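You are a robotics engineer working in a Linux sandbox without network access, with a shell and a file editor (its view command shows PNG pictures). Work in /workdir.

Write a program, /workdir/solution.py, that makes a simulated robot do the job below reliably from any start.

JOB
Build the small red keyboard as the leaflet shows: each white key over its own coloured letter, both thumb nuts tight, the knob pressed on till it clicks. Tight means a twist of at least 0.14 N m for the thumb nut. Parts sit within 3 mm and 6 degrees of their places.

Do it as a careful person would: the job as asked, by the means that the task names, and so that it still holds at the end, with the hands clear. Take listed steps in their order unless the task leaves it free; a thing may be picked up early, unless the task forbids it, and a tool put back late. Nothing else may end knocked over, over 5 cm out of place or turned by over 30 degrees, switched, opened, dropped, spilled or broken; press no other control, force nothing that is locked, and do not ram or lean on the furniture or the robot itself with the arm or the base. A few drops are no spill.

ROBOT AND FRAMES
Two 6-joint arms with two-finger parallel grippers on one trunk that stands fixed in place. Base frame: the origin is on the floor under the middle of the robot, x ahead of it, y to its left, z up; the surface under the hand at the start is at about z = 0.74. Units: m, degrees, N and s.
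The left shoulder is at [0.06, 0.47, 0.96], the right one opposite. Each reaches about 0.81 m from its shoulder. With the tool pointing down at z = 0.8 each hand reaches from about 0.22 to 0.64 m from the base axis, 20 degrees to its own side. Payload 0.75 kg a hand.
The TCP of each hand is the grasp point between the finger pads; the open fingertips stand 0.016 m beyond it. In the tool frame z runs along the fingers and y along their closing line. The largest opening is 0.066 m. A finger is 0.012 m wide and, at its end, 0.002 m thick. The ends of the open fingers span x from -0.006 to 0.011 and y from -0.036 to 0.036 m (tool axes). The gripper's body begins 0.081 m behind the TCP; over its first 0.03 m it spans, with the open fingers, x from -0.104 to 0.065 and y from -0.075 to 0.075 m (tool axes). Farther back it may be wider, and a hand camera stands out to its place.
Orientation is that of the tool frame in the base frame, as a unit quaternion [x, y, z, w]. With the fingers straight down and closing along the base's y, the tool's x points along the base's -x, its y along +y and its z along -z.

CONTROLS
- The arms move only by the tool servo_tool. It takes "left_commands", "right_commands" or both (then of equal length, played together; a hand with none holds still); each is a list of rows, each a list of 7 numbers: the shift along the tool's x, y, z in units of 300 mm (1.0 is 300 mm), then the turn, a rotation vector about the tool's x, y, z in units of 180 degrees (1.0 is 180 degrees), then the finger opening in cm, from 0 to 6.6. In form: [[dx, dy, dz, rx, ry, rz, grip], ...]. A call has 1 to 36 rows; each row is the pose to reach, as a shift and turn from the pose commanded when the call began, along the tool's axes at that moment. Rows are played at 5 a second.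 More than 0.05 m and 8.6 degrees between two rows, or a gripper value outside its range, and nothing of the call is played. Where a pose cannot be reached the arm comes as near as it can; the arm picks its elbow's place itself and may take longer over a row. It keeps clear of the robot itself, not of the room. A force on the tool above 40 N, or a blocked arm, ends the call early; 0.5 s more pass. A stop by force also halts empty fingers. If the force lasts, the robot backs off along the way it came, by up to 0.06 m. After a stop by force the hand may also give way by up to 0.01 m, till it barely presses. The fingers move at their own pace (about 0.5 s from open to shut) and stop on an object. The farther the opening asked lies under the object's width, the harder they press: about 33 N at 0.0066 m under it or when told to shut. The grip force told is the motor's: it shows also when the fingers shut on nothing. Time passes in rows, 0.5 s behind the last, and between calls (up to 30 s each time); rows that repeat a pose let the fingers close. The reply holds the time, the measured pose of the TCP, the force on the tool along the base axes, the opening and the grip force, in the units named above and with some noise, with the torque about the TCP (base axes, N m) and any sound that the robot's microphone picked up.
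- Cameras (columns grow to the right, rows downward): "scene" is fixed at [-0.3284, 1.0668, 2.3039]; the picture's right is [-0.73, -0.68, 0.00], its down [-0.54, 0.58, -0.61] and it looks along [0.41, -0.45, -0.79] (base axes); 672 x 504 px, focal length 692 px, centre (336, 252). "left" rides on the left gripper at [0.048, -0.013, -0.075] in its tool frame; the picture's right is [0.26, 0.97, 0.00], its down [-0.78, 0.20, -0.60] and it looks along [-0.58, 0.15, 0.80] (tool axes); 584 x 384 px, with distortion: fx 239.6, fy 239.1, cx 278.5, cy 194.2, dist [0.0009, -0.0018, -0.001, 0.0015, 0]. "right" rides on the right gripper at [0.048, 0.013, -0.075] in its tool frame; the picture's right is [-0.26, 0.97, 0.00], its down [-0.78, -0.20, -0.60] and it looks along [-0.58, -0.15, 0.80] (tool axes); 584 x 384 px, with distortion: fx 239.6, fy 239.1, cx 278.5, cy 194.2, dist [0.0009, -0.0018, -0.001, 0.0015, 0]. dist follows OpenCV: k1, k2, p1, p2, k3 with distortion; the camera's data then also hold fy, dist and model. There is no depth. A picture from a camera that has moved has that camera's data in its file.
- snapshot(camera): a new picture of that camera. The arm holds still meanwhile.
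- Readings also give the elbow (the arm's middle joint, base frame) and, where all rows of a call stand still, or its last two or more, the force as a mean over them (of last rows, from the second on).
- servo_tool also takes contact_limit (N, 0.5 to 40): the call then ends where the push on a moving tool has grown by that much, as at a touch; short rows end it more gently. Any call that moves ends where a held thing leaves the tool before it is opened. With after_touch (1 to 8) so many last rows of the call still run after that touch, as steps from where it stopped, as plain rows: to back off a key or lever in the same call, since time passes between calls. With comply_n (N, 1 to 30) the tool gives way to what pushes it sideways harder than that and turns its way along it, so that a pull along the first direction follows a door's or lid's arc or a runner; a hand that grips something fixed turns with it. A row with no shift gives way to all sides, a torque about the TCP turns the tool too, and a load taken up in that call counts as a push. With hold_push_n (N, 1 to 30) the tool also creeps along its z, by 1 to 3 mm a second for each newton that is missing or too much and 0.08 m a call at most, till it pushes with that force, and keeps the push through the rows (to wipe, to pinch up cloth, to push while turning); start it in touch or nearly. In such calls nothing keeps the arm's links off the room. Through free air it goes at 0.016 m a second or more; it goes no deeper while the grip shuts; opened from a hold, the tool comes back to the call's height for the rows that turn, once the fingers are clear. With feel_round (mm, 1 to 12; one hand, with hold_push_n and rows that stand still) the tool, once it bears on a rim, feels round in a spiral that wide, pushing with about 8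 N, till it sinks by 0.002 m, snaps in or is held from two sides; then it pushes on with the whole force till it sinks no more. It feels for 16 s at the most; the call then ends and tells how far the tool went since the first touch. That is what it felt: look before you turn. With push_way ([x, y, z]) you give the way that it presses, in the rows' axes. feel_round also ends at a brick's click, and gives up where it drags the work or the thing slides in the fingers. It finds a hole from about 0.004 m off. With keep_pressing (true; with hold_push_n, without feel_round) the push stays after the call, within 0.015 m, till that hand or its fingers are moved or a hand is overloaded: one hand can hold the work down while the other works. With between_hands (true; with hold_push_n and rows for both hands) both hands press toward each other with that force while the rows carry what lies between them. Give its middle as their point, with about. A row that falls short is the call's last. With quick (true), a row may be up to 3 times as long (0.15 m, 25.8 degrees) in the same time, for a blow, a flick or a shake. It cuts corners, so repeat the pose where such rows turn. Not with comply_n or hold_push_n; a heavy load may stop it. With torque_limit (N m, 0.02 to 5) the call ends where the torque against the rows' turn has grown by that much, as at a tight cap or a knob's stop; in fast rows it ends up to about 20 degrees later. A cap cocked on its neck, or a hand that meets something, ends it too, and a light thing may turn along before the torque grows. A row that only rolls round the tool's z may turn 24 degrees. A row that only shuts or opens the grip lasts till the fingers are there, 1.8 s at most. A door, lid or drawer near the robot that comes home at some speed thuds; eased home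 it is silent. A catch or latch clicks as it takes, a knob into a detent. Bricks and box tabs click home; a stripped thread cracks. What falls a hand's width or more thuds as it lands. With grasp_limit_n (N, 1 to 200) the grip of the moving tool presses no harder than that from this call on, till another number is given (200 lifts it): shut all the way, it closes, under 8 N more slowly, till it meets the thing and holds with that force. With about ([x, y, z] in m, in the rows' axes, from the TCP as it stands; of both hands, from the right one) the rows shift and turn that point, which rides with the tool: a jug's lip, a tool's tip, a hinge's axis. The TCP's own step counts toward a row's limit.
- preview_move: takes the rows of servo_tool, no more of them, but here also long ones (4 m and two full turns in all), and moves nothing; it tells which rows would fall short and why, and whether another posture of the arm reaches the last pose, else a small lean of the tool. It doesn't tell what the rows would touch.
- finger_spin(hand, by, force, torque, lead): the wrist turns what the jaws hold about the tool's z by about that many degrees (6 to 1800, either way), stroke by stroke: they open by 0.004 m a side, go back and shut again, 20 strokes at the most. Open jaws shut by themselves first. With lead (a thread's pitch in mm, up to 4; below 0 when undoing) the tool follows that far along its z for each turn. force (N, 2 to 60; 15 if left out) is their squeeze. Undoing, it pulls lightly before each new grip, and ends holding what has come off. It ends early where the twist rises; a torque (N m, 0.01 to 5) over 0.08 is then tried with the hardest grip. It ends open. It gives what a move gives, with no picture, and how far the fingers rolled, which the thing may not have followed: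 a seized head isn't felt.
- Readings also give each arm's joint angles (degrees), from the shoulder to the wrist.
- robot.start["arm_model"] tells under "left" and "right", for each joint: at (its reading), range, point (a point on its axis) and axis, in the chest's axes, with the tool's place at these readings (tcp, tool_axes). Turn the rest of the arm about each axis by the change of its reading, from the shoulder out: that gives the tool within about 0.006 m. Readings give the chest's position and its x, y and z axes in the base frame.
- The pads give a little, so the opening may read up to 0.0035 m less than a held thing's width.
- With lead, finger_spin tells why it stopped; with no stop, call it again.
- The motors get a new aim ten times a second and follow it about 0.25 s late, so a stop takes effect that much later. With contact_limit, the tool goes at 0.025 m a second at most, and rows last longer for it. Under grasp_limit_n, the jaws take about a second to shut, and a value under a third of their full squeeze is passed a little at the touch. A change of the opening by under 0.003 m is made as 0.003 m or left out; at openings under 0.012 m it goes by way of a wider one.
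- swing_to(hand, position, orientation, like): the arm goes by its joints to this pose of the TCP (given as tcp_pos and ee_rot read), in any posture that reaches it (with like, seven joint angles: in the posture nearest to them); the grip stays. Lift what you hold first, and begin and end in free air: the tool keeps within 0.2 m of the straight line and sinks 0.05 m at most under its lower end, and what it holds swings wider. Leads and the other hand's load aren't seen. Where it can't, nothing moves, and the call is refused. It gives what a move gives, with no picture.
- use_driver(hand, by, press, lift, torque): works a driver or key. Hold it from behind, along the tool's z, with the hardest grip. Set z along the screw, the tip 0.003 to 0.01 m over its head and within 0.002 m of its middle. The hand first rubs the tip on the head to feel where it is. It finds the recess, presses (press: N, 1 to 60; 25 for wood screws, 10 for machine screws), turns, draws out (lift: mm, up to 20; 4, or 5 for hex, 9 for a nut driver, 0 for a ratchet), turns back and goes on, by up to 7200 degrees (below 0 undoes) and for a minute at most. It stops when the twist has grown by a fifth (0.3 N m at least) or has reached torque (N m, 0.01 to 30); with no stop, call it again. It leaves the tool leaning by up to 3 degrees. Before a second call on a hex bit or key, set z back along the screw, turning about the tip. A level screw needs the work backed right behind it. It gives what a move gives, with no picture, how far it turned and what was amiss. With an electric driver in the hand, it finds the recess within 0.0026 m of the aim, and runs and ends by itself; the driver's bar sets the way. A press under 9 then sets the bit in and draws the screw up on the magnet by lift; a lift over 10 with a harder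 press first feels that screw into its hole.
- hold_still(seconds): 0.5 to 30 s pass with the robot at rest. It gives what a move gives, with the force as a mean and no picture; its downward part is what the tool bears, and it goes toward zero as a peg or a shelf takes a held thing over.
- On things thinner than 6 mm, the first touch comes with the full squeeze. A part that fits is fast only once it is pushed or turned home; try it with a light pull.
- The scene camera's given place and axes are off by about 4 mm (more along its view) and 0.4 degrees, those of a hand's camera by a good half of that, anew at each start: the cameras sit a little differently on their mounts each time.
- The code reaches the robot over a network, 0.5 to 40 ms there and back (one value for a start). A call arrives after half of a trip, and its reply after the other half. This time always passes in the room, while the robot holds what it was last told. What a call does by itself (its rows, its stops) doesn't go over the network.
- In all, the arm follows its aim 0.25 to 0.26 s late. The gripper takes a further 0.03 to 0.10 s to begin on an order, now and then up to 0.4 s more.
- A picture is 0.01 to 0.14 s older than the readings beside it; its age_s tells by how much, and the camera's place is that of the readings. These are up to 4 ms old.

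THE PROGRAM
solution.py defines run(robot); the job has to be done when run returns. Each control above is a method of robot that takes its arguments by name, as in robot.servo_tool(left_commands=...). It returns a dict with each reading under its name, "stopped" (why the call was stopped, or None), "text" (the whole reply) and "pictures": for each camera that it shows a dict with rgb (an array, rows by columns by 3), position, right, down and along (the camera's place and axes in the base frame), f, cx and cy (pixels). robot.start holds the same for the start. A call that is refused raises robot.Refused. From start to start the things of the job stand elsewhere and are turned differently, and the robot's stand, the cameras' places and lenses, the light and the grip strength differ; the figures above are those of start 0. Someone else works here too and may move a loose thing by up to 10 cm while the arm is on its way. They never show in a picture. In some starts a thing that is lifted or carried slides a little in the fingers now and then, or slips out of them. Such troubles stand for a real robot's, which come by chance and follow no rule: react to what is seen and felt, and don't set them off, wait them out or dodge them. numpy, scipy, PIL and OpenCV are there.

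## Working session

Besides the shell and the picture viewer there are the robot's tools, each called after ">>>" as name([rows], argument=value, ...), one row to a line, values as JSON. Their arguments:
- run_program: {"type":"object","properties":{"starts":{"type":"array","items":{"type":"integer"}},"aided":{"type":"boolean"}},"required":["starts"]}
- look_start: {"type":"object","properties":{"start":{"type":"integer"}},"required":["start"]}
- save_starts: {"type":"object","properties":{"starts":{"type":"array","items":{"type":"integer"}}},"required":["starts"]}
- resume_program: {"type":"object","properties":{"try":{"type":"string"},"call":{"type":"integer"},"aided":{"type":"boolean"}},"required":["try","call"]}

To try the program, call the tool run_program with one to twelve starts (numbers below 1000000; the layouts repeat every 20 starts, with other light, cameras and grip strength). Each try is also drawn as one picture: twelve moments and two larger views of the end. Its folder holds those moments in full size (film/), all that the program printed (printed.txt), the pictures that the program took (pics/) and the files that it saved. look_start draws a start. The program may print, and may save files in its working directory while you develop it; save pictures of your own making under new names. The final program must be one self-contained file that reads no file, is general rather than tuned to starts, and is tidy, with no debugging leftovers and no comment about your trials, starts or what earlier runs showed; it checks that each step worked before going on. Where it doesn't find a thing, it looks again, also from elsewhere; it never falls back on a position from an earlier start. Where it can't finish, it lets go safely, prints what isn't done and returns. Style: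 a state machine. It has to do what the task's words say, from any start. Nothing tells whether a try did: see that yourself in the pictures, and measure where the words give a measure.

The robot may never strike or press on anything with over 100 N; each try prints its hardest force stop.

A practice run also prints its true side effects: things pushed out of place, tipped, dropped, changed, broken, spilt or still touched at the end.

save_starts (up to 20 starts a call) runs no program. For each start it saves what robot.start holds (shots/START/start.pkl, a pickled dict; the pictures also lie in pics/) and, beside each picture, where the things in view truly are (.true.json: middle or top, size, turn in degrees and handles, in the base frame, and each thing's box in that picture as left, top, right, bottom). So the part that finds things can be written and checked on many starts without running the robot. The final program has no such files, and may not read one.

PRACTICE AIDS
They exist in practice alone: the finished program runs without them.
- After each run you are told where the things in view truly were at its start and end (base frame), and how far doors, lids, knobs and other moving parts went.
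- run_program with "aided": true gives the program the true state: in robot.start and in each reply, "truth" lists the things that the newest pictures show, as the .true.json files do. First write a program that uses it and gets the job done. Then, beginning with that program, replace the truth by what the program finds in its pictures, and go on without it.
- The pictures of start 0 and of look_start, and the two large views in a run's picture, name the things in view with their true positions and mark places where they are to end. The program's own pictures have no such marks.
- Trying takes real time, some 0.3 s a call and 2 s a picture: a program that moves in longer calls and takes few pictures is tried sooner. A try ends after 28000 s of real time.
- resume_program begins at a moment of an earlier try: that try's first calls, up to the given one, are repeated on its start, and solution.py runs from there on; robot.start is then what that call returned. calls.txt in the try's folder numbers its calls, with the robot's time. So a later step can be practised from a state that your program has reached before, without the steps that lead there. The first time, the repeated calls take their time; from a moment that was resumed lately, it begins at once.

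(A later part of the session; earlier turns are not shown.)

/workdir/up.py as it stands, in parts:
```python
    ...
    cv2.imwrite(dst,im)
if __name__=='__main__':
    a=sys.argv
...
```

View /workdir/v/a.png

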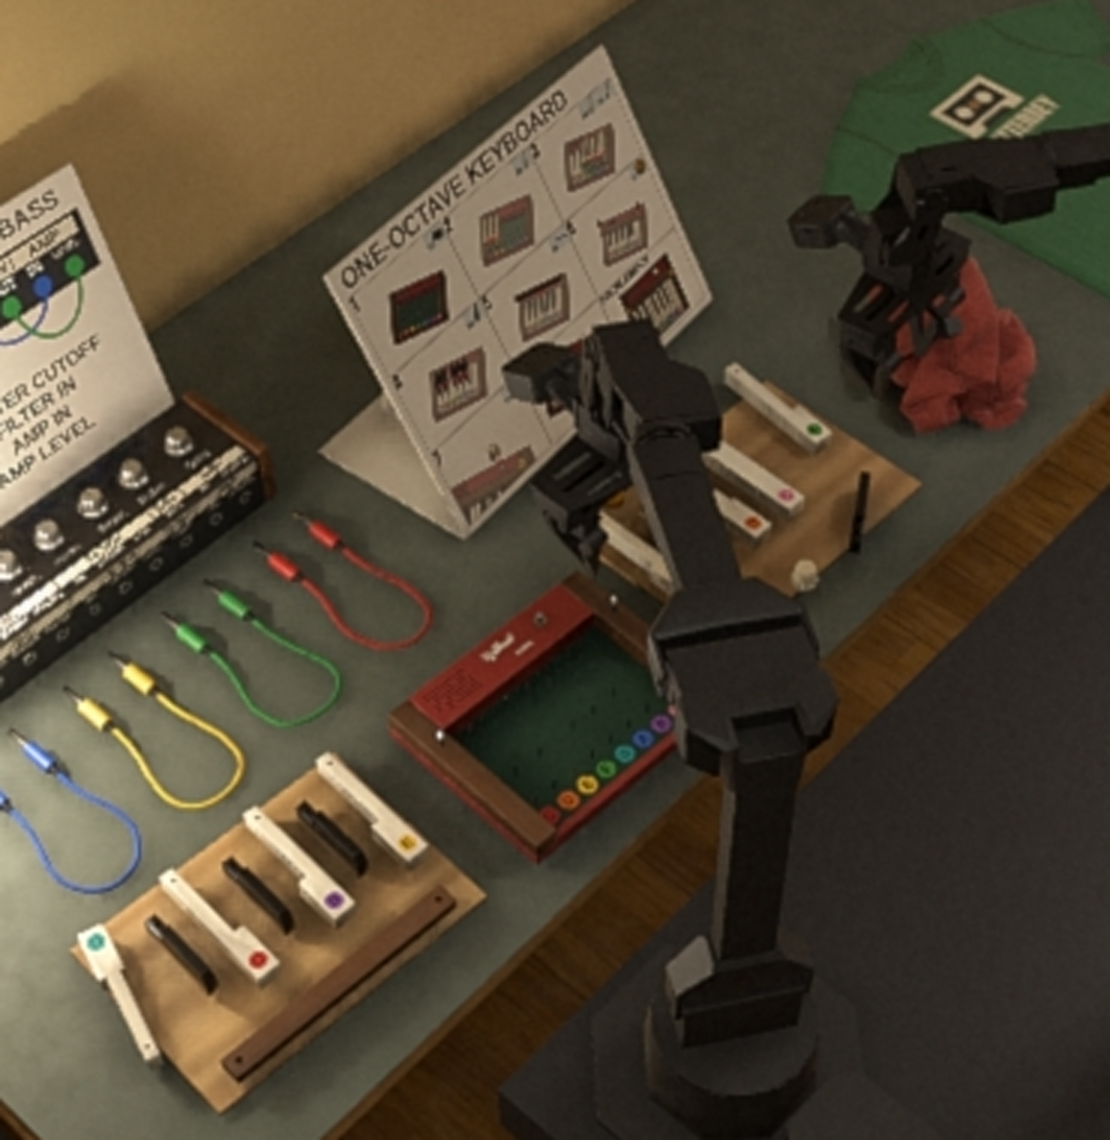

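View /workdir/v/b.png

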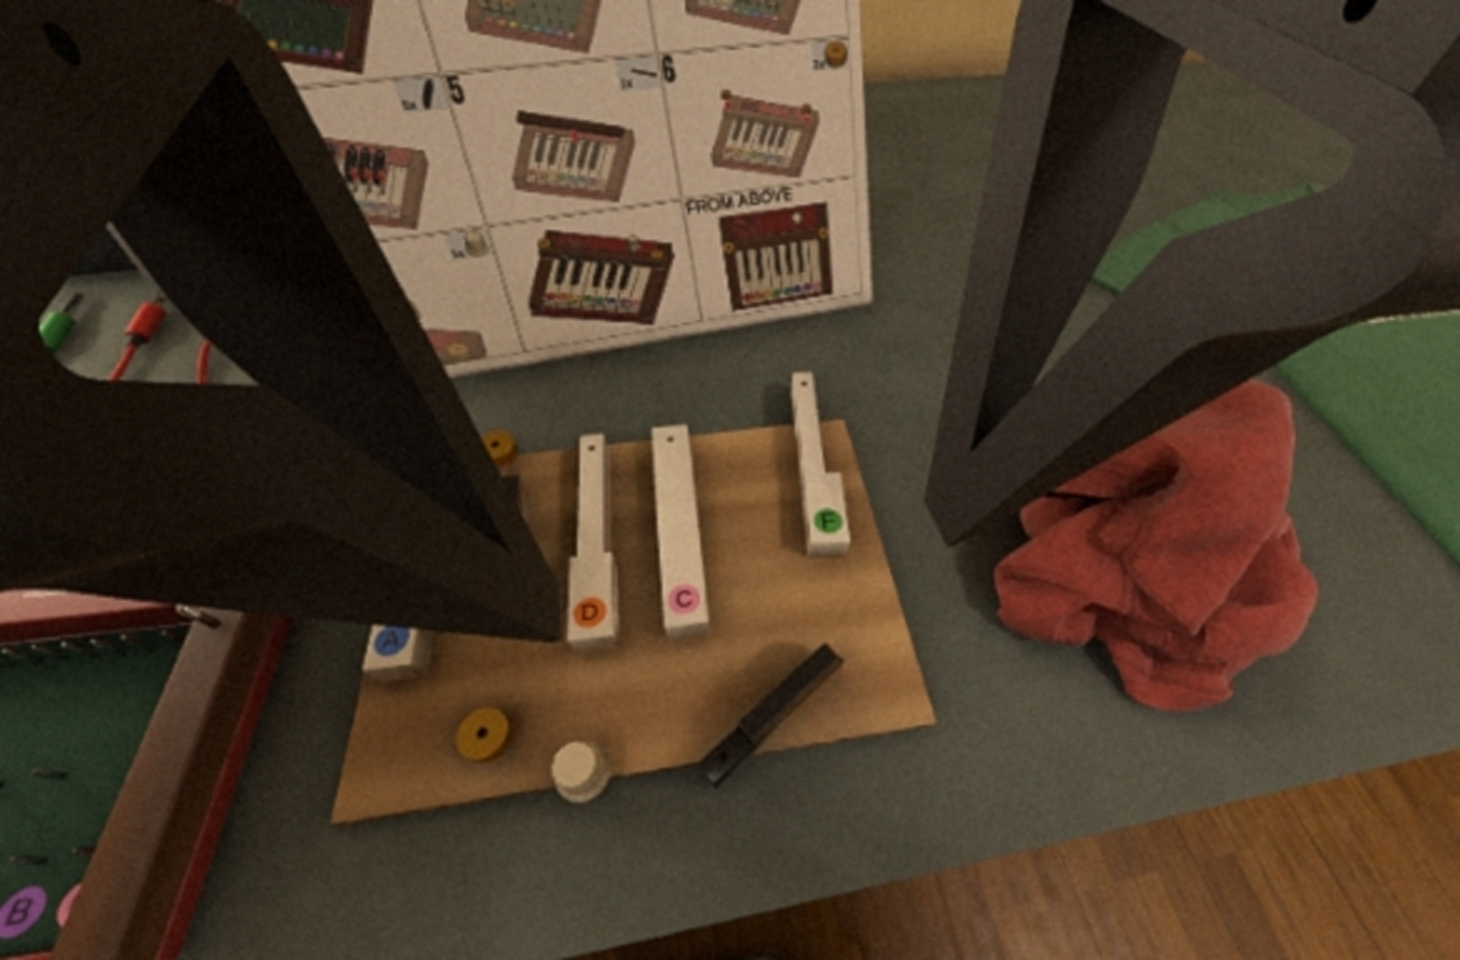

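View /workdir/v/c.png

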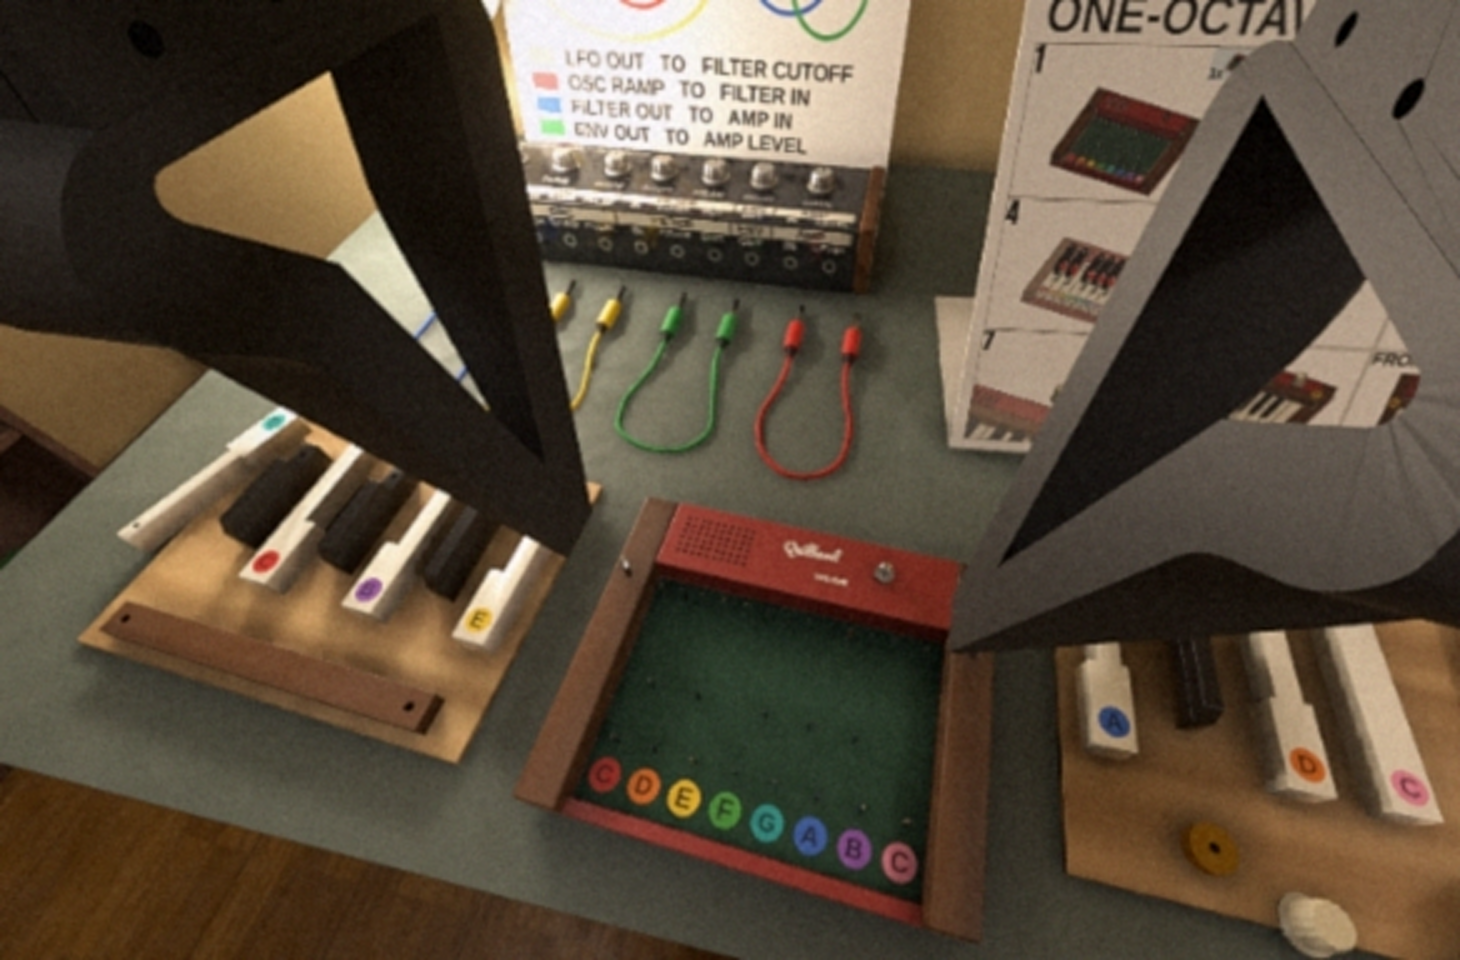

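```bash
cd /workdir; python3 - <<'E'
import cv2,numpy as np
for g in range(2):
    ims=[]
    for s in range(g*10,g*10+10):
        im=cv2.imread(f'shots/{s}/pics/000_scene.png')
        cv2.putText(im,str(s),(10,30),0,1,(0,255,255),2)
        ims.append(im)
    ims+= [np.zeros_like(im)]*2
    cv2.imwrite(f'v/m{g}.png',np.vstack([np.hstack(ims[i*3:i*3+3]) for i in range(4)]))
E
for s in 1 2 3 4 5; do cat shots/$s/pics/000_scene.json; echo;  cat shots/$s/pics/000_left.json; echo; done
```

```text
{"position": [-0.3292, 1.1322, 1.6291], "right": [-0.7677, -0.6408, 0.0], "down": [-0.3843, 0.4603, -0.8002], "along": [0.5128, -0.6143, -0.5997], "f": 692.4, "cx": 336.0, "cy": 252.0, "age_s": 0.029}
{"position": [0.2682, 0.1473, 1.1436], "right": [-0.2534, 0.9672, 0.0174], "down": [0.7828, 0.1945, 0.5911], "along": [0.5683, 0.1634, -0.8064], "f": 239.6, "cx": 278.5, "cy": 194.2, "fy": 239.1, "dist": [0.0009, -0.0018, -0.001, 0.0015, 0], "model": "radial", "age_s": 0.02}
{"position": [-0.0899, 0.8076, 2.0264], "right": [-0.7728, -0.6347, 0.0], "down": [-0.5382, 0.6553, -0.5301], "along": [0.3364, -0.4097, -0.8479], "f": 647.1, "cx": 336.0, "cy": 252.0, "age_s": 0.096}
{"position": [0.3253, 0.1775, 1.1019], "right": [-0.2507, 0.9679, 0.0174], "down": [0.7848, 0.1927, 0.589], "along": [0.5668, 0.1613, -0.808], "f": 239.6, "cx": 278.5, "cy": 194.2, "fy": 239.1, "dist": [0.0009, -0.0018, -0.001, 0.0015, 0], "model": "radial", "age_s": 0.049}
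{"position": [0.09, -0.354, 1.6385], "right": [0.8123, -0.5832, 0.0], "down": [-0.4928, -0.6864, -0.5347], "along": [0.3119, 0.4344, -0.845], "f": 653.3, "cx": 336.0, "cy": 252.0, "age_s": 0.064}
{"position": [0.2837, 0.1112, 1.0659], "right": [-0.2549, 0.9668, 0.0201], "down": [0.7847, 0.1946, 0.5885], "along": [0.565, 0.1658, -0.8082], "f": 239.6, "cx": 278.5, "cy": 194.2, "fy": 239.1, "dist": [0.0009, -0.0018, -0.001, 0.0015, 0], "model": "radial", "age_s": 0.025}
{"position": [0.1786, 0.1504, 1.8414], "right": [0.1296, -0.9916, 0.0], "down": [-0.9628, -0.1258, -0.2392], "along": [0.2372, 0.031, -0.971], "f": 581.7, "cx": 336.0, "cy": 252.0, "age_s": 0.073}
{"position": [0.224, 0.0905, 1.1403], "right": [-0.253, 0.9673, 0.0214], "down": [0.7831, 0.1918, 0.5916], "along": [0.5681, 0.1665, -0.8059], "f": 239.6, "cx": 278.5, "cy": 194.2, "fy": 239.1, "dist": [0.0009, -0.0018, -0.001, 0.0015, 0], "model": "radial", "age_s": 0.013}
{"position": [-0.2196, 0.7361, 1.932], "right": [-0.7511, -0.6602, 0.0], "down": [-0.5167, 0.5878, -0.6226], "along": [0.411, -0.4676, -0.7826], "f": 692.4, "cx": 336.0, "cy": 252.0, "age_s": 0.092}
{"position": [0.3035, 0.0321, 1.0765], "right": [-0.2496, 0.968, 0.0227], "down": [0.7861, 0.189, 0.5884], "along": [0.5653, 0.1647, -0.8082], "f": 239.6, "cx": 278.5, "cy": 194.2, "fy": 239.1, "dist": [0.0009, -0.0018, -0.001, 0.0015, 0], "model": "radial", "age_s": 0.092}
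```

View /workdir/v/m0.png

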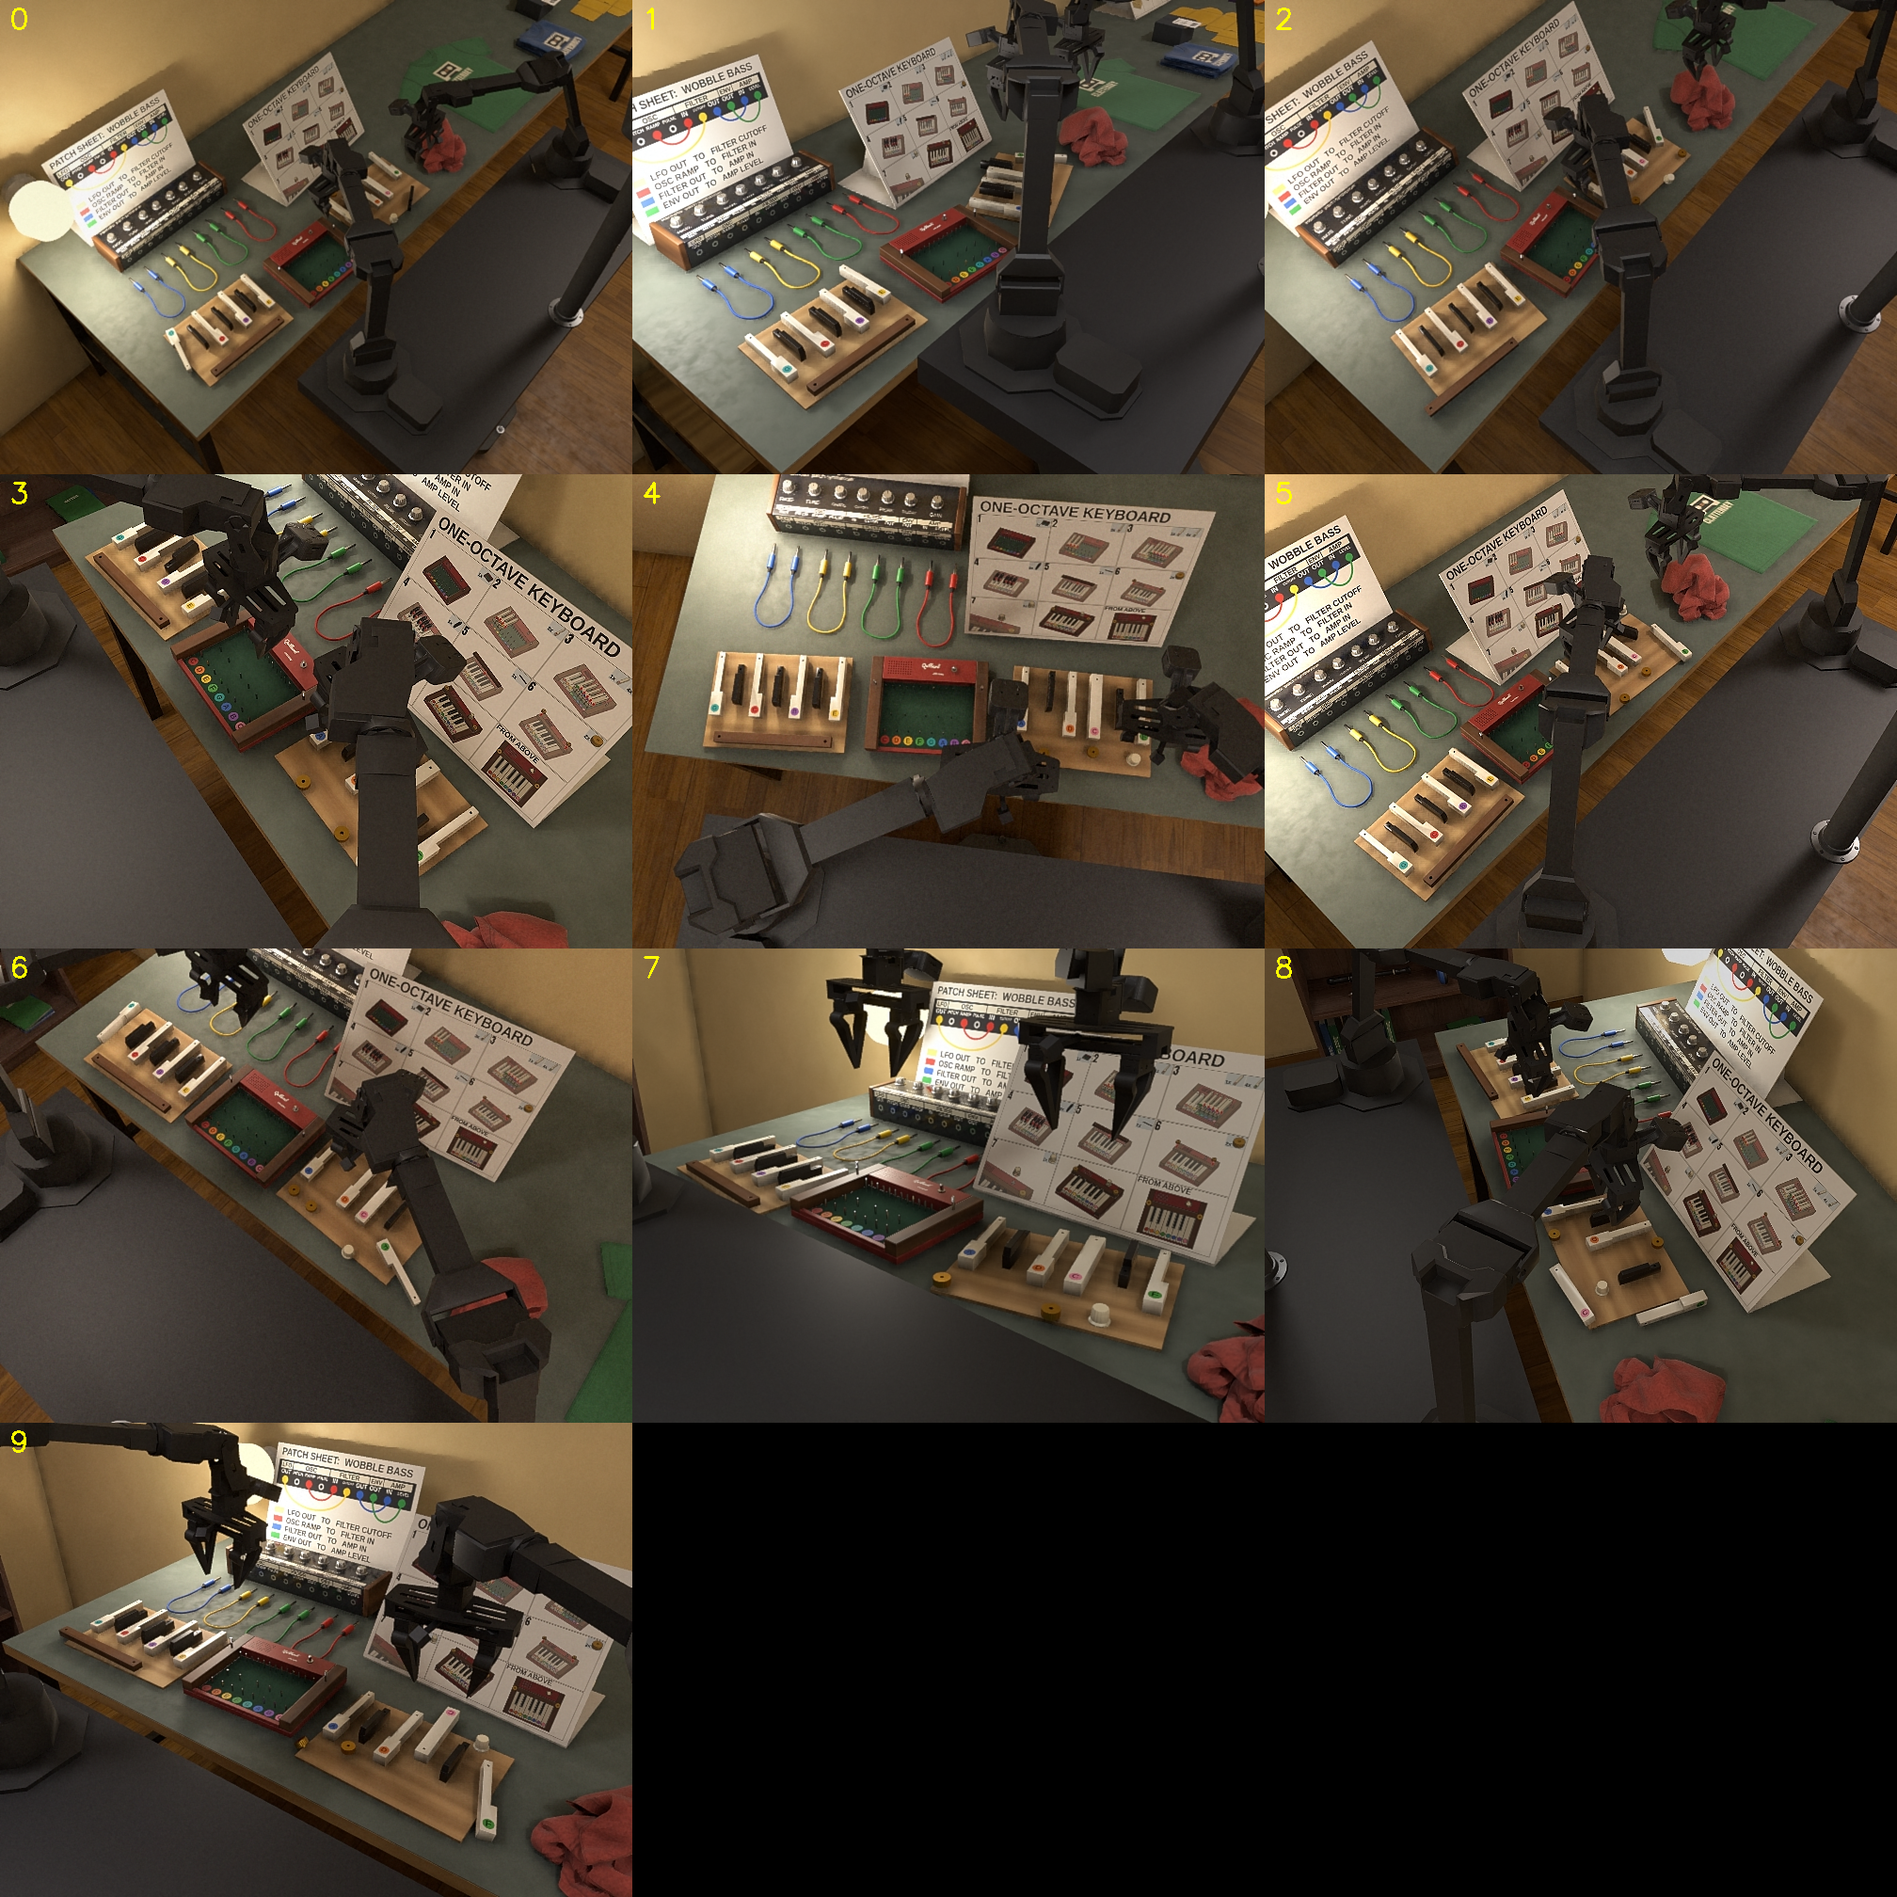

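View /workdir/v/m1.png

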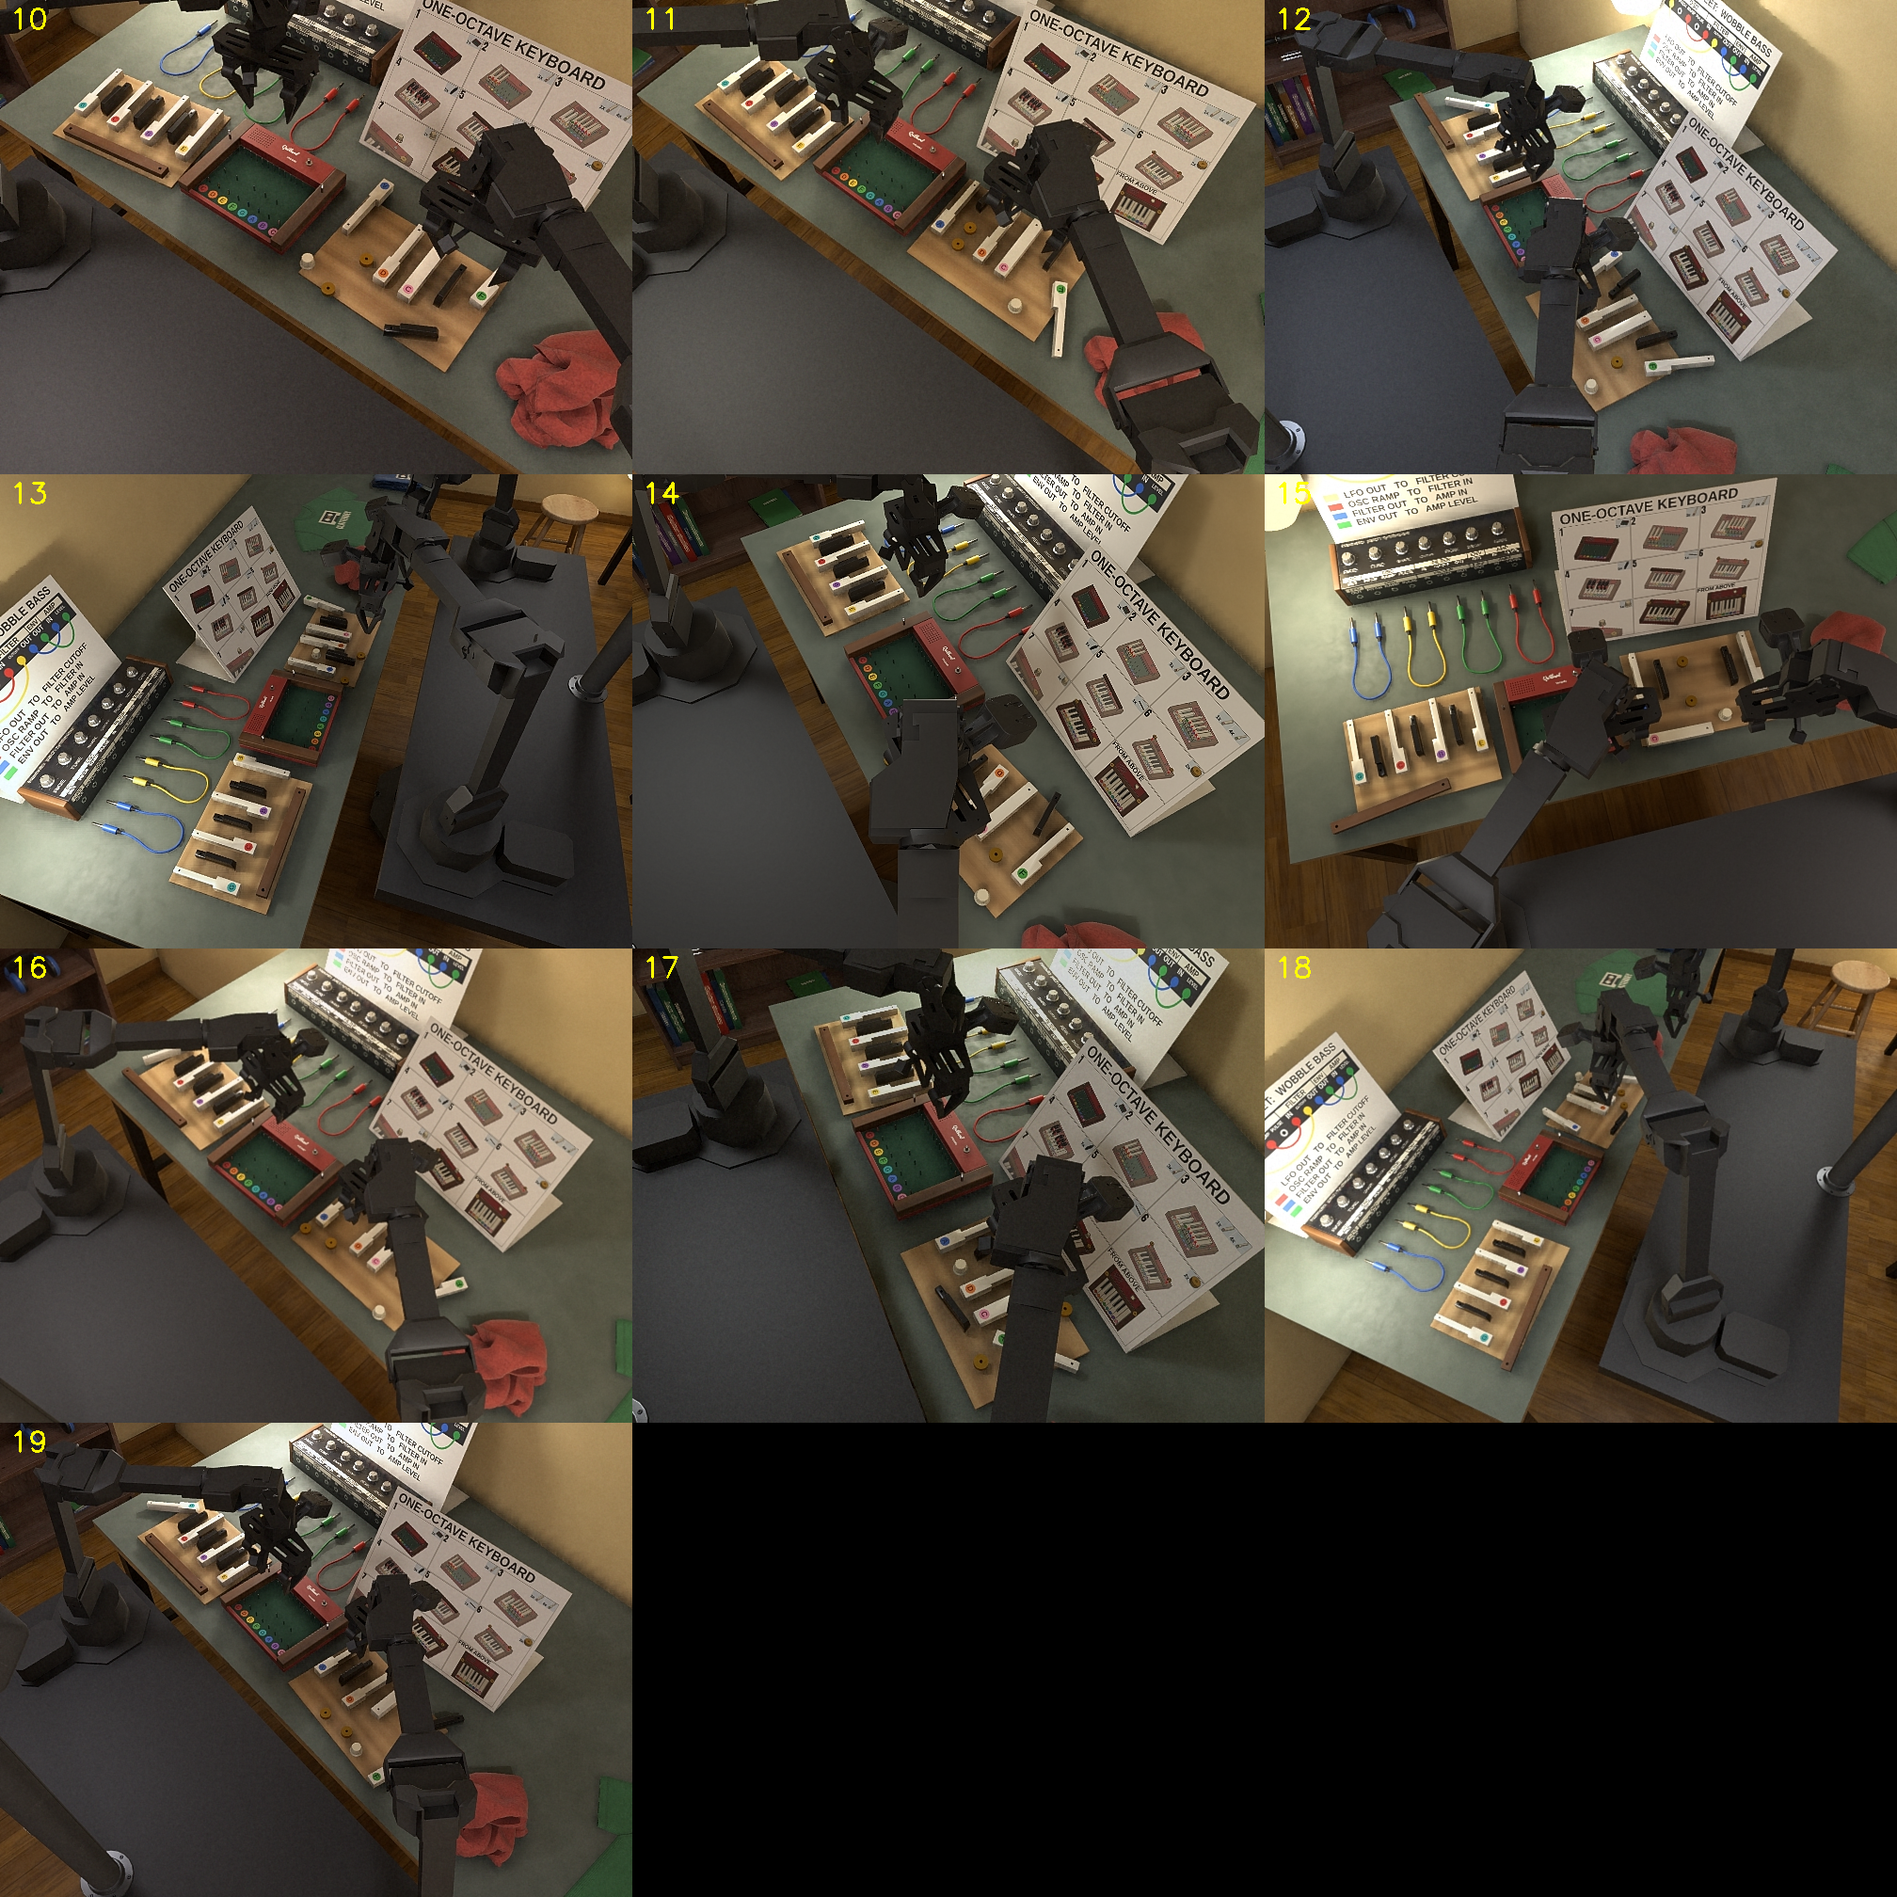

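```bash
cd /workdir; cat > base0.py <<'E'
import numpy as np, cv2, pickle, time
from scipy.spatial.transform import Rotation as Rot
np.set_printoptions(precision=4, suppress=True, linewidth=160)
DOWN = np.diag([-1., 1., -1.])
def Rz(a): return Rot.from_euler('z', a, degrees=True).as_matrix()
def Ry(a): return Rot.from_euler('y', a, degrees=True).as_matrix()
def Rx(a): return Rot.from_euler('x', a, degrees=True).as_matrix()
LOG=[]
class Arm:
    def __init__(s, robot, side):
        s.robot, s.side = robot, side
        s.read(robot.start); s.cp, s.cR = s.p.copy(), s.R.copy(); s.grip = 6.6
    def read(s, r):
        s.r = r
        s.p = np.array(r[s.side+'_tcp_pos']); s.R = Rot.from_quat(r[s.side+'_ee_rot']).as_matrix()
    def rows(s, p, R, grip, step=0.04, astep=7.5, hold=0):
        d = s.cR.T @ (np.array(p) - s.cp); w = Rot.from_matrix(s.cR.T @ R).as_rotvec(degrees=True)
        n = max(1, int(np.ceil(max(np.linalg.norm(d)/step, np.linalg.norm(w)/astep))))
        rows = [list(d*i/n/0.3) + list(w*i/n/180) + [grip] for i in range(1, n+1)]
        return rows + [rows[-1]]*hold
    def go(s, p, R=None, grip=None, step=0.04, astep=7.5, hold=1, tag='', **kw):
        R = s.cR if R is None else R
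        s.grip = s.grip if grip is None else grip
        rows = s.rows(p, R, s.grip, step, astep, hold)
        t=time.time()
        r = s.robot.servo_tool(**{s.side+'_commands': [[float(x) for x in q] for q in rows]}, **kw)
        s.cp, s.cR = np.array(p, float), R
        s.read(r)
        print(tag, s.side, 'cmd', s.cp, 'err mm', (s.p-s.cp)*1000, 'deg', Rot.from_matrix(s.R@s.cR.T).as_rotvec(degrees=True), 'F', r[s.side+'_ft_force'], r['stopped'], list(r.get('pictures',{})), 'rt %.1f'%(time.time()-t))
        return r
    def snap(s, name=None, cam=None):
        r = s.robot.snapshot(camera=cam or s.side)
        if name: 
            LOG.append((name, r)); pickle.dump(LOG, open('log.pkl','wb'))
        return r
E
cat base0.py > solution.py; cat >> solution.py <<'E'
def run(robot):
    L, R = Arm(robot,'left'), Arm(robot,'right')
    r = L.go([0.42,0.27,0.90], DOWN)
    print(r['text']); print({k:type(v) for k,v in r.items()})
    r = L.snap('a'); print(r['text']); print(r.keys())
    L.go([0.42,0.27,0.84], DOWN); L.snap('b')
    L.go([0.36,0.27,0.84], DOWN); L.snap('c')
    L.go([0.42,0.27,0.84], Ry(25)@DOWN); L.snap('d')
    L.go([0.44,0.27,0.83], DOWN); L.snap('e')
    L.go([0.42,0.27,0.95], DOWN)
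    L.go([0.47,0.60,0.90], DOWN); L.snap('f')
    L.go([0.47,0.55,0.82], DOWN); L.snap('g')
    L.go([0.47,0.55,0.95], DOWN)
    R.go([0.45,-0.05,0.95], Ry(-25)@DOWN); R.snap('h')
    R.go([0.53,0.02,0.93], Ry(-30)@DOWN); R.snap('i')
    R.go([0.53,-0.07,0.93], Ry(-30)@DOWN); R.snap('j')
    R.go([0.52,0.04,0.86], Ry(-30)@DOWN); R.snap('k')
    R.go([0.52,-0.07,0.86], Ry(-30)@DOWN); R.snap('l')
E
```

```text
(no output)
```

>>> run_program(starts=[0], aided=true)

```text
start 0: the program ran to its end; ended at 21 s after 26 calls; force stops 0; side effects: none; picture: runs/002_start0/film.png
truly, at the start (base frame, m): small keyboard case middle [0.418, 0.274, 0.77], turned -93.0 degrees; piano key middle [0.481, 0.628, 0.756], turned -94.0 degrees; piano key middle [0.481, -0.016, 0.756], turned -92.0 degrees; piano key middle [0.47, 0.464, 0.756], turned -94.0 degrees; piano key middle [0.512, -0.158, 0.756], turned -98.0 degrees; piano key middle [0.49, 0.728, 0.756], turned 72.0 degrees; piano key middle [0.483, 0.083, 0.756], turned -92.0 degrees; piano key middle [0.476, 0.546, 0.756], turned -94.0 degrees; wide piano key middle [0.479, -0.065, 0.756], turned -92.0 degrees; piano key middle [0.484, 0.669, 0.762], turned -94.0 degrees; piano key middle [0.478, 0.587, 0.762], turned -94.0 degrees; piano key middle [0.473, 0.505, 0.762], turned -94.0 degrees; piano key middle [0.482, 0.033, 0.762], turned -92.0 degrees; piano key middle [0.362, -0.1, 0.762], turned 31.0 degrees; key rail middle [0.368, 0.594, 0.753], turned -94.0 degrees; thumb nut middle [0.556, 0.045, 0.752], turned -141.0 degrees
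truly, at the end (base frame, m): small keyboard case middle [0.418, 0.274, 0.77], turned -93.0 degrees; piano key middle [0.481, 0.628, 0.756], turned -94.0 degrees; piano key middle [0.481, -0.016, 0.756], turned -92.0 degrees; piano key middle [0.47, 0.464, 0.756], turned -94.0 degrees; piano key middle [0.512, -0.158, 0.756], turned -98.0 degrees; piano key middle [0.49, 0.728, 0.756], turned 72.0 degrees; piano key middle [0.483, 0.083, 0.756], turned -92.0 degrees; piano key middle [0.476, 0.546, 0.756], turned -94.0 degrees; wide piano key middle [0.479, -0.065, 0.756], turned -92.0 degrees; piano key middle [0.484, 0.669, 0.762], turned -94.0 degrees; piano key middle [0.478, 0.587, 0.762], turned -94.0 degrees; piano key middle [0.473, 0.505, 0.762], turned -94.0 degrees; piano key middle [0.482, 0.033, 0.762], turned -92.0 degrees; piano key middle [0.362, -0.1, 0.762], turned 31.0 degrees; key rail middle [0.368, 0.594, 0.753], turned -94.0 degrees; thumb nut middle [0.556, 0.045, 0.752], turned -141.0 degrees
-0.0, -0.0001, 0.9597]
chest axes: [[1.0, 0.0, 0.0], [0.0, 1.0, 0.0], [0.0, 0.0, 1.0]]
{'stopped': <class 'NoneType'>, 'text': <class 'str'>, 'time_s': <class 'float'>, 'left_tcp_pos': <class 'list'>, 'left_ee_rot': <class 'list'>, 'left_ft_force': <class 'list'>, 'left_wrist_torque': <class 'list'>, 'left_finger_gap': <class 'float'>, 'left_grip_force': <class 'float'>, 'left_joint angles': <class 'list'>, 'left_elbow': <class 'list'>, 'right_tcp_pos': <class 'list'>, 'right_ee_rot': <class 'list'>, 'right_ft_force': <class 'list'>, 'right_wrist_torque': <class 'list'>, 'right_finger_gap': <class 'float'>, 'right_grip_force': <class 'float'>, 'right_joint angles': <class 'list'>, 'right_elbow': <class 'list'>, "left joints allow a turn about the tool's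 z of": <class 'list'>, 'chest position': <class 'list'>, 'chest axes': <class 'list'>, 'truth': <class 'list'>, 'pictures': <class 'dict'>}
taken
dict_keys(['stopped', 'text', 'taken', 'truth', 'pictures'])
 left cmd [0.42 0.27 0.84] err mm [ 2.5 -4.6  3.8] deg [-0.2292 -0.4584  0.1146] F [1.6, -2.1, 3.5] None [] rt 0.6
 left cmd [0.36 0.27 0.84] err mm [ 2.3 -0.5 -2.8] deg [0.3438 0.3438 0.1146] F [7.0, -4.2, -4.1] None [] rt 0.5
 left cmd [0.42 0.27 0.84] err mm [-1.7  0.   1.7] deg [ 0.286  -0.2903 -0.2981] F [-9.6, 3.7, 0.7] None [] rt 0.8
 left cmd [0.44 0.27 0.83] err mm [ 0.6  0.2 -5.9] deg [ 0.3438  0.8021 -0.1146] F [8.4, -3.4, -3.0] None [] rt 0.8
 left cmd [0.42 0.27 0.95] err mm [ -0.6   1.4 -10.9] deg [0.5729 1.1459 0.    ] F [-0.2, 0.5, -4.8] None [] rt 0.8
 left cmd [0.47 0.6  0.9 ] err mm [ 0.2 -4.4 -3.6] deg [-0.8021  0.3438  0.    ] F [-7.7, -3.5, -0.2] None [] rt 1.2
 left cmd [0.47 0.55 0.82] err mm [2.9 0.  3.5] deg [-0.4584 -0.4584 -0.3438] F [1.3, -0.5, 3.8] None [] rt 0.6
 left cmd [0.47 0.55 0.95] err mm [ -3.9  -1.6 -10.9] deg [-1.0312  1.375  -0.2292] F [0.1, 0.6, -4.8] None [] rt 0.8
 right cmd [ 0.45 -0.05  0.95] err mm [-0.8 -2.3  0.8] deg [-0.1367  0.2903  0.0871] F [-6.0, -10.2, -1.6] None [] rt 0.7
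 right cmd [0.53 0.02 0.93] err mm [-27.3 -18.5   6.5] deg [0.2214 1.9831 0.0593] F [-3.1, -5.4, 1.3] None [] rt 0.8
 right cmd [ 0.53 -0.07  0.93] err mm [-27.6 -21.   -4.2] deg [-0.4428  2.3444 -0.1186] F [10.8, 11.5, -0.3] None [] rt 0.7
 right cmd [0.52 0.04 0.86] err mm [-28.2 -22.    8.1] deg [ 0.0297  1.5105 -0.1107] F [-11.5, -16.3, 0.7] None [] rt 0.7
 right cmd [ 0.52 -0.07  0.86] err mm [-28.2 -23.   -3.3] deg [-0.4724  2.3444 -0.0079] F [8.5, 9.7, -2.1] None [] rt 0.6
```

```bash
cd /workdir; ls -R runs/002_start0 | head -80; cat runs/002_start0/calls.txt | head -30; head -40 runs/002_start0/printed.txt
```

```text
runs/002_start0:
calls.txt
film
film.png
log.pkl
pics
printed.txt
solution.py

runs/002_start0/film:
00_0s.png
01_0s.png
02_6s.png
03_6s.png
04_6s.png
05_11s.png
06_11s.png
07_17s.png
08_17s.png
09_17s.png
10_21s.png
11_21s.png

runs/002_start0/pics:
000_left.json
000_left.png
000_right.json
000_right.png
000_scene.json
000_scene.png
002_left.json
002_left.png
004_left.json
004_left.png
006_left.json
006_left.png
009_left.json
009_left.png
011_left.json
011_left.png
015_left.json
015_left.png
017_left.json
017_left.png
020_right.json
020_right.png
023_right.json
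023_right.png
025_right.json
025_right.png
027_right.json
027_right.png
029_right.json
029_right.png
1 1.8 s servo_tool
2 1.8 s snapshot
3 2.9 s servo_tool
4 2.9 s snapshot
5 4.1 s servo_tool
6 4.1 s snapshot
7 5.6 s servo_tool
8 5.6 s snapshot
9 7.2 s servo_tool
10 7.2 s snapshot
11 8.7 s servo_tool
12 11.2 s servo_tool
13 11.2 s snapshot
14 12.6 s servo_tool
15 12.6 s snapshot
16 14.1 s servo_tool
17 15.7 s servo_tool
18 15.7 s snapshot
19 17.0 s servo_tool
20 17.0 s snapshot
21 18.4 s servo_tool
22 18.4 s snapshot
23 20.0 s servo_tool
24 20.0 s snapshot
25 21.4 s servo_tool
26 21.4 s snapshot
 left cmd [0.42 0.27 0.9 ] err mm [ 0.8 -4.4  3.4] deg [-0.2292 -0.4584  0.1146] F [0.5, -1.3, 3.8] None [] rt 1.0
time_s: 1.8
left_tcp_pos: [0.4208, 0.2656, 0.9034]
left_ee_rot: [-0.001, 1.0, -0.002, 0.004]
left_ft_force: [0.5, -1.3, 3.8]
left_wrist_torque: [-0.01, 0.12, 0.17]
left_finger_gap: 0.0659
left_grip_force: 0.1
left_joint angles: [29.5, 16.3, 0.0, 98.9, 0.0, 64.2, 29.6]
left_elbow: [0.1831, 0.4002, 1.2311]
right_tcp_pos: [0.3414, -0.0847, 0.9881]
right_ee_rot: [-0.003, 1.0, -0.008, -0.008]
right_ft_force: [-0.5, 0.6, 0.5]
right_wrist_torque: [-0.07, 0.0, -0.02]
right_finger_gap: 0.0659
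right_grip_force: 0.0
right_joint angles: [53.8, 25.3, 0.0, 68.1, 0.2, 87.9, 53.4]
right_elbow: [0.168, -0.3229, 1.2062]
left joints allow a turn about the tool's z of: [200.0, -140.0]
chest position: [-0.0, -0.0001, 0.9597]
chest axes: [[1.0, 0.0, 0.0], [0.0, 1.0, 0.0], [0.0, 0.0, 1.0]]
{'stopped': <class 'NoneType'>, 'text': <class 'str'>, 'time_s': <class 'float'>, 'left_tcp_pos': <class 'list'>, 'left_ee_rot': <class 'list'>, 'left_ft_force': <class 'list'>, 'left_wrist_torque': <class 'list'>, 'left_finger_gap': <class 'float'>, 'left_grip_force': <class 'float'>, 'left_joint angles': <class 'list'>, 'left_elbow': <class 'list'>, 'right_tcp_pos': <class 'list'>, 'right_ee_rot': <class 'list'>, 'right_ft_force': <class 'list'>, 'right_wrist_torque': <class 'list'>, 'right_finger_gap': <class 'float'>, 'right_grip_force': <class 'float'>, 'right_joint angles': <class 'list'>, 'right_elbow': <class 'list'>, "left joints allow a turn about the tool's z of": <class 'list'>, 'chest position': <class 'list'>, 'chest axes': <class 'list'>, 'truth': <class 'list'>, 'pictures': <class 'dict'>}
taken
dict_keys(['stopped', 'text', 'taken', 'truth', 'pictures'])
 left cmd [0.42 0.27 0.84] err mm [ 2.5 -4.6  3.8] deg [-0.2292 -0.4584  0.1146] F [1.6, -2.1, 3.5] None [] rt 0.6
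 left cmd [0.36 0.27 0.84] err mm [ 2.3 -0.5 -2.8] deg [0.3438 0.3438 0.1146] F [7.0, -4.2, -4.1] None [] rt 0.5
 left cmd [0.42 0.27 0.84] err mm [-1.7  0.   1.7] deg [ 0.286  -0.2903 -0.2981] F [-9.6, 3.7, 0.7] None [] rt 0.8
 left cmd [0.44 0.27 0.83] err mm [ 0.6  0.2 -5.9] deg [ 0.3438  0.8021 -0.1146] F [8.4, -3.4, -3.0] None [] rt 0.8
 left cmd [0.42 0.27 0.95] err mm [ -0.6   1.4 -10.9] deg [0.5729 1.1459 0.    ] F [-0.2, 0.5, -4.8] None [] rt 0.8
 left cmd [0.47 0.6  0.9 ] err mm [ 0.2 -4.4 -3.6] deg [-0.8021  0.3438  0.    ] F [-7.7, -3.5, -0.2] None [] rt 1.2
 left cmd [0.47 0.55 0.82] err mm [2.9 0.  3.5] deg [-0.4584 -0.4584 -0.3438] F [1.3, -0.5, 3.8] None [] rt 0.6
 left cmd [0.47 0.55 0.95] err mm [ -3.9  -1.6 -10.9] deg [-1.0312  1.375  -0.2292] F [0.1, 0.6, -4.8] None [] rt 0.8
 right cmd [ 0.45 -0.05  0.95] err mm [-0.8 -2.3  0.8] deg [-0.1367  0.2903  0.0871] F [-6.0, -10.2, -1.6] None [] rt 0.7
 right cmd [0.53 0.02 0.93] err mm [-27.3 -18.5   6.5] deg [0.2214 1.9831 0.0593] F [-3.1, -5.4, 1.3] None [] rt 0.8
 right cmd [ 0.53 -0.07  0.93] err mm [-27.6 -21.   -4.2] deg [-0.4428  2.3444 -0.1186] F [10.8, 11.5, -0.3] None [] rt 0.7
 right cmd [0.52 0.04 0.86] err mm [-28.2 -22.    8.1] deg [ 0.0297  1.5105 -0.1107] F [-11.5, -16.3, 0.7] None [] rt 0.7
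 right cmd [ 0.52 -0.07  0.86] err mm [-28.2 -23.   -3.3] deg [-0.4724  2.3444 -0.0079] F [8.5, 9.7, -2.1] None [] rt 0.6
```

```bash
cd /workdir; cat > mont.py <<'E'
import sys,cv2,numpy as np,glob,os
def mont(files,dst,s=1.6,cols=2,rot=True,box=None):
    ims=[]
    for f in files:
        im=cv2.imread(f) if isinstance(f,str) else f
        if rot and im.shape[0]==384: im=np.ascontiguousarray(im[::-1,::-1])
        if box: im=im[box[1]:box[3],box[0]:box[2]]
        im=cv2.resize(im,None,fx=s,fy=s,interpolation=cv2.INTER_CUBIC)
        if isinstance(f,str): cv2.putText(im,os.path.basename(f)[:-4],(5,18),0,0.6,(0,255,255),2)
        ims.append(im)
    h=max(i.shape[0] for i in ims); w=max(i.shape[1] for i in ims)
    ims=[cv2.copyMakeBorder(i,0,h-i.shape[0],0,w-i.shape[1],0) for i in ims]
    while len(ims)%cols: ims.append(np.zeros_like(ims[0]))
    cv2.imwrite(dst,np.vstack([np.hstack(ims[i:i+cols]) for i in range(0,len(ims),cols)]))
if __name__=='__main__':
    a=sys.argv
    mont(a[4:],a[1],float(a[2]),int(a[3]))
E
P=runs/002_start0/pics; python3 mont.py v/a.png 1.6 2 $P/002_left.png $P/004_left.png $P/009_left.png $P/011_left.png; python3 mont.py v/b.png 1.6 2 $P/02[3579]_right.png
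```

```text
(no output)
```

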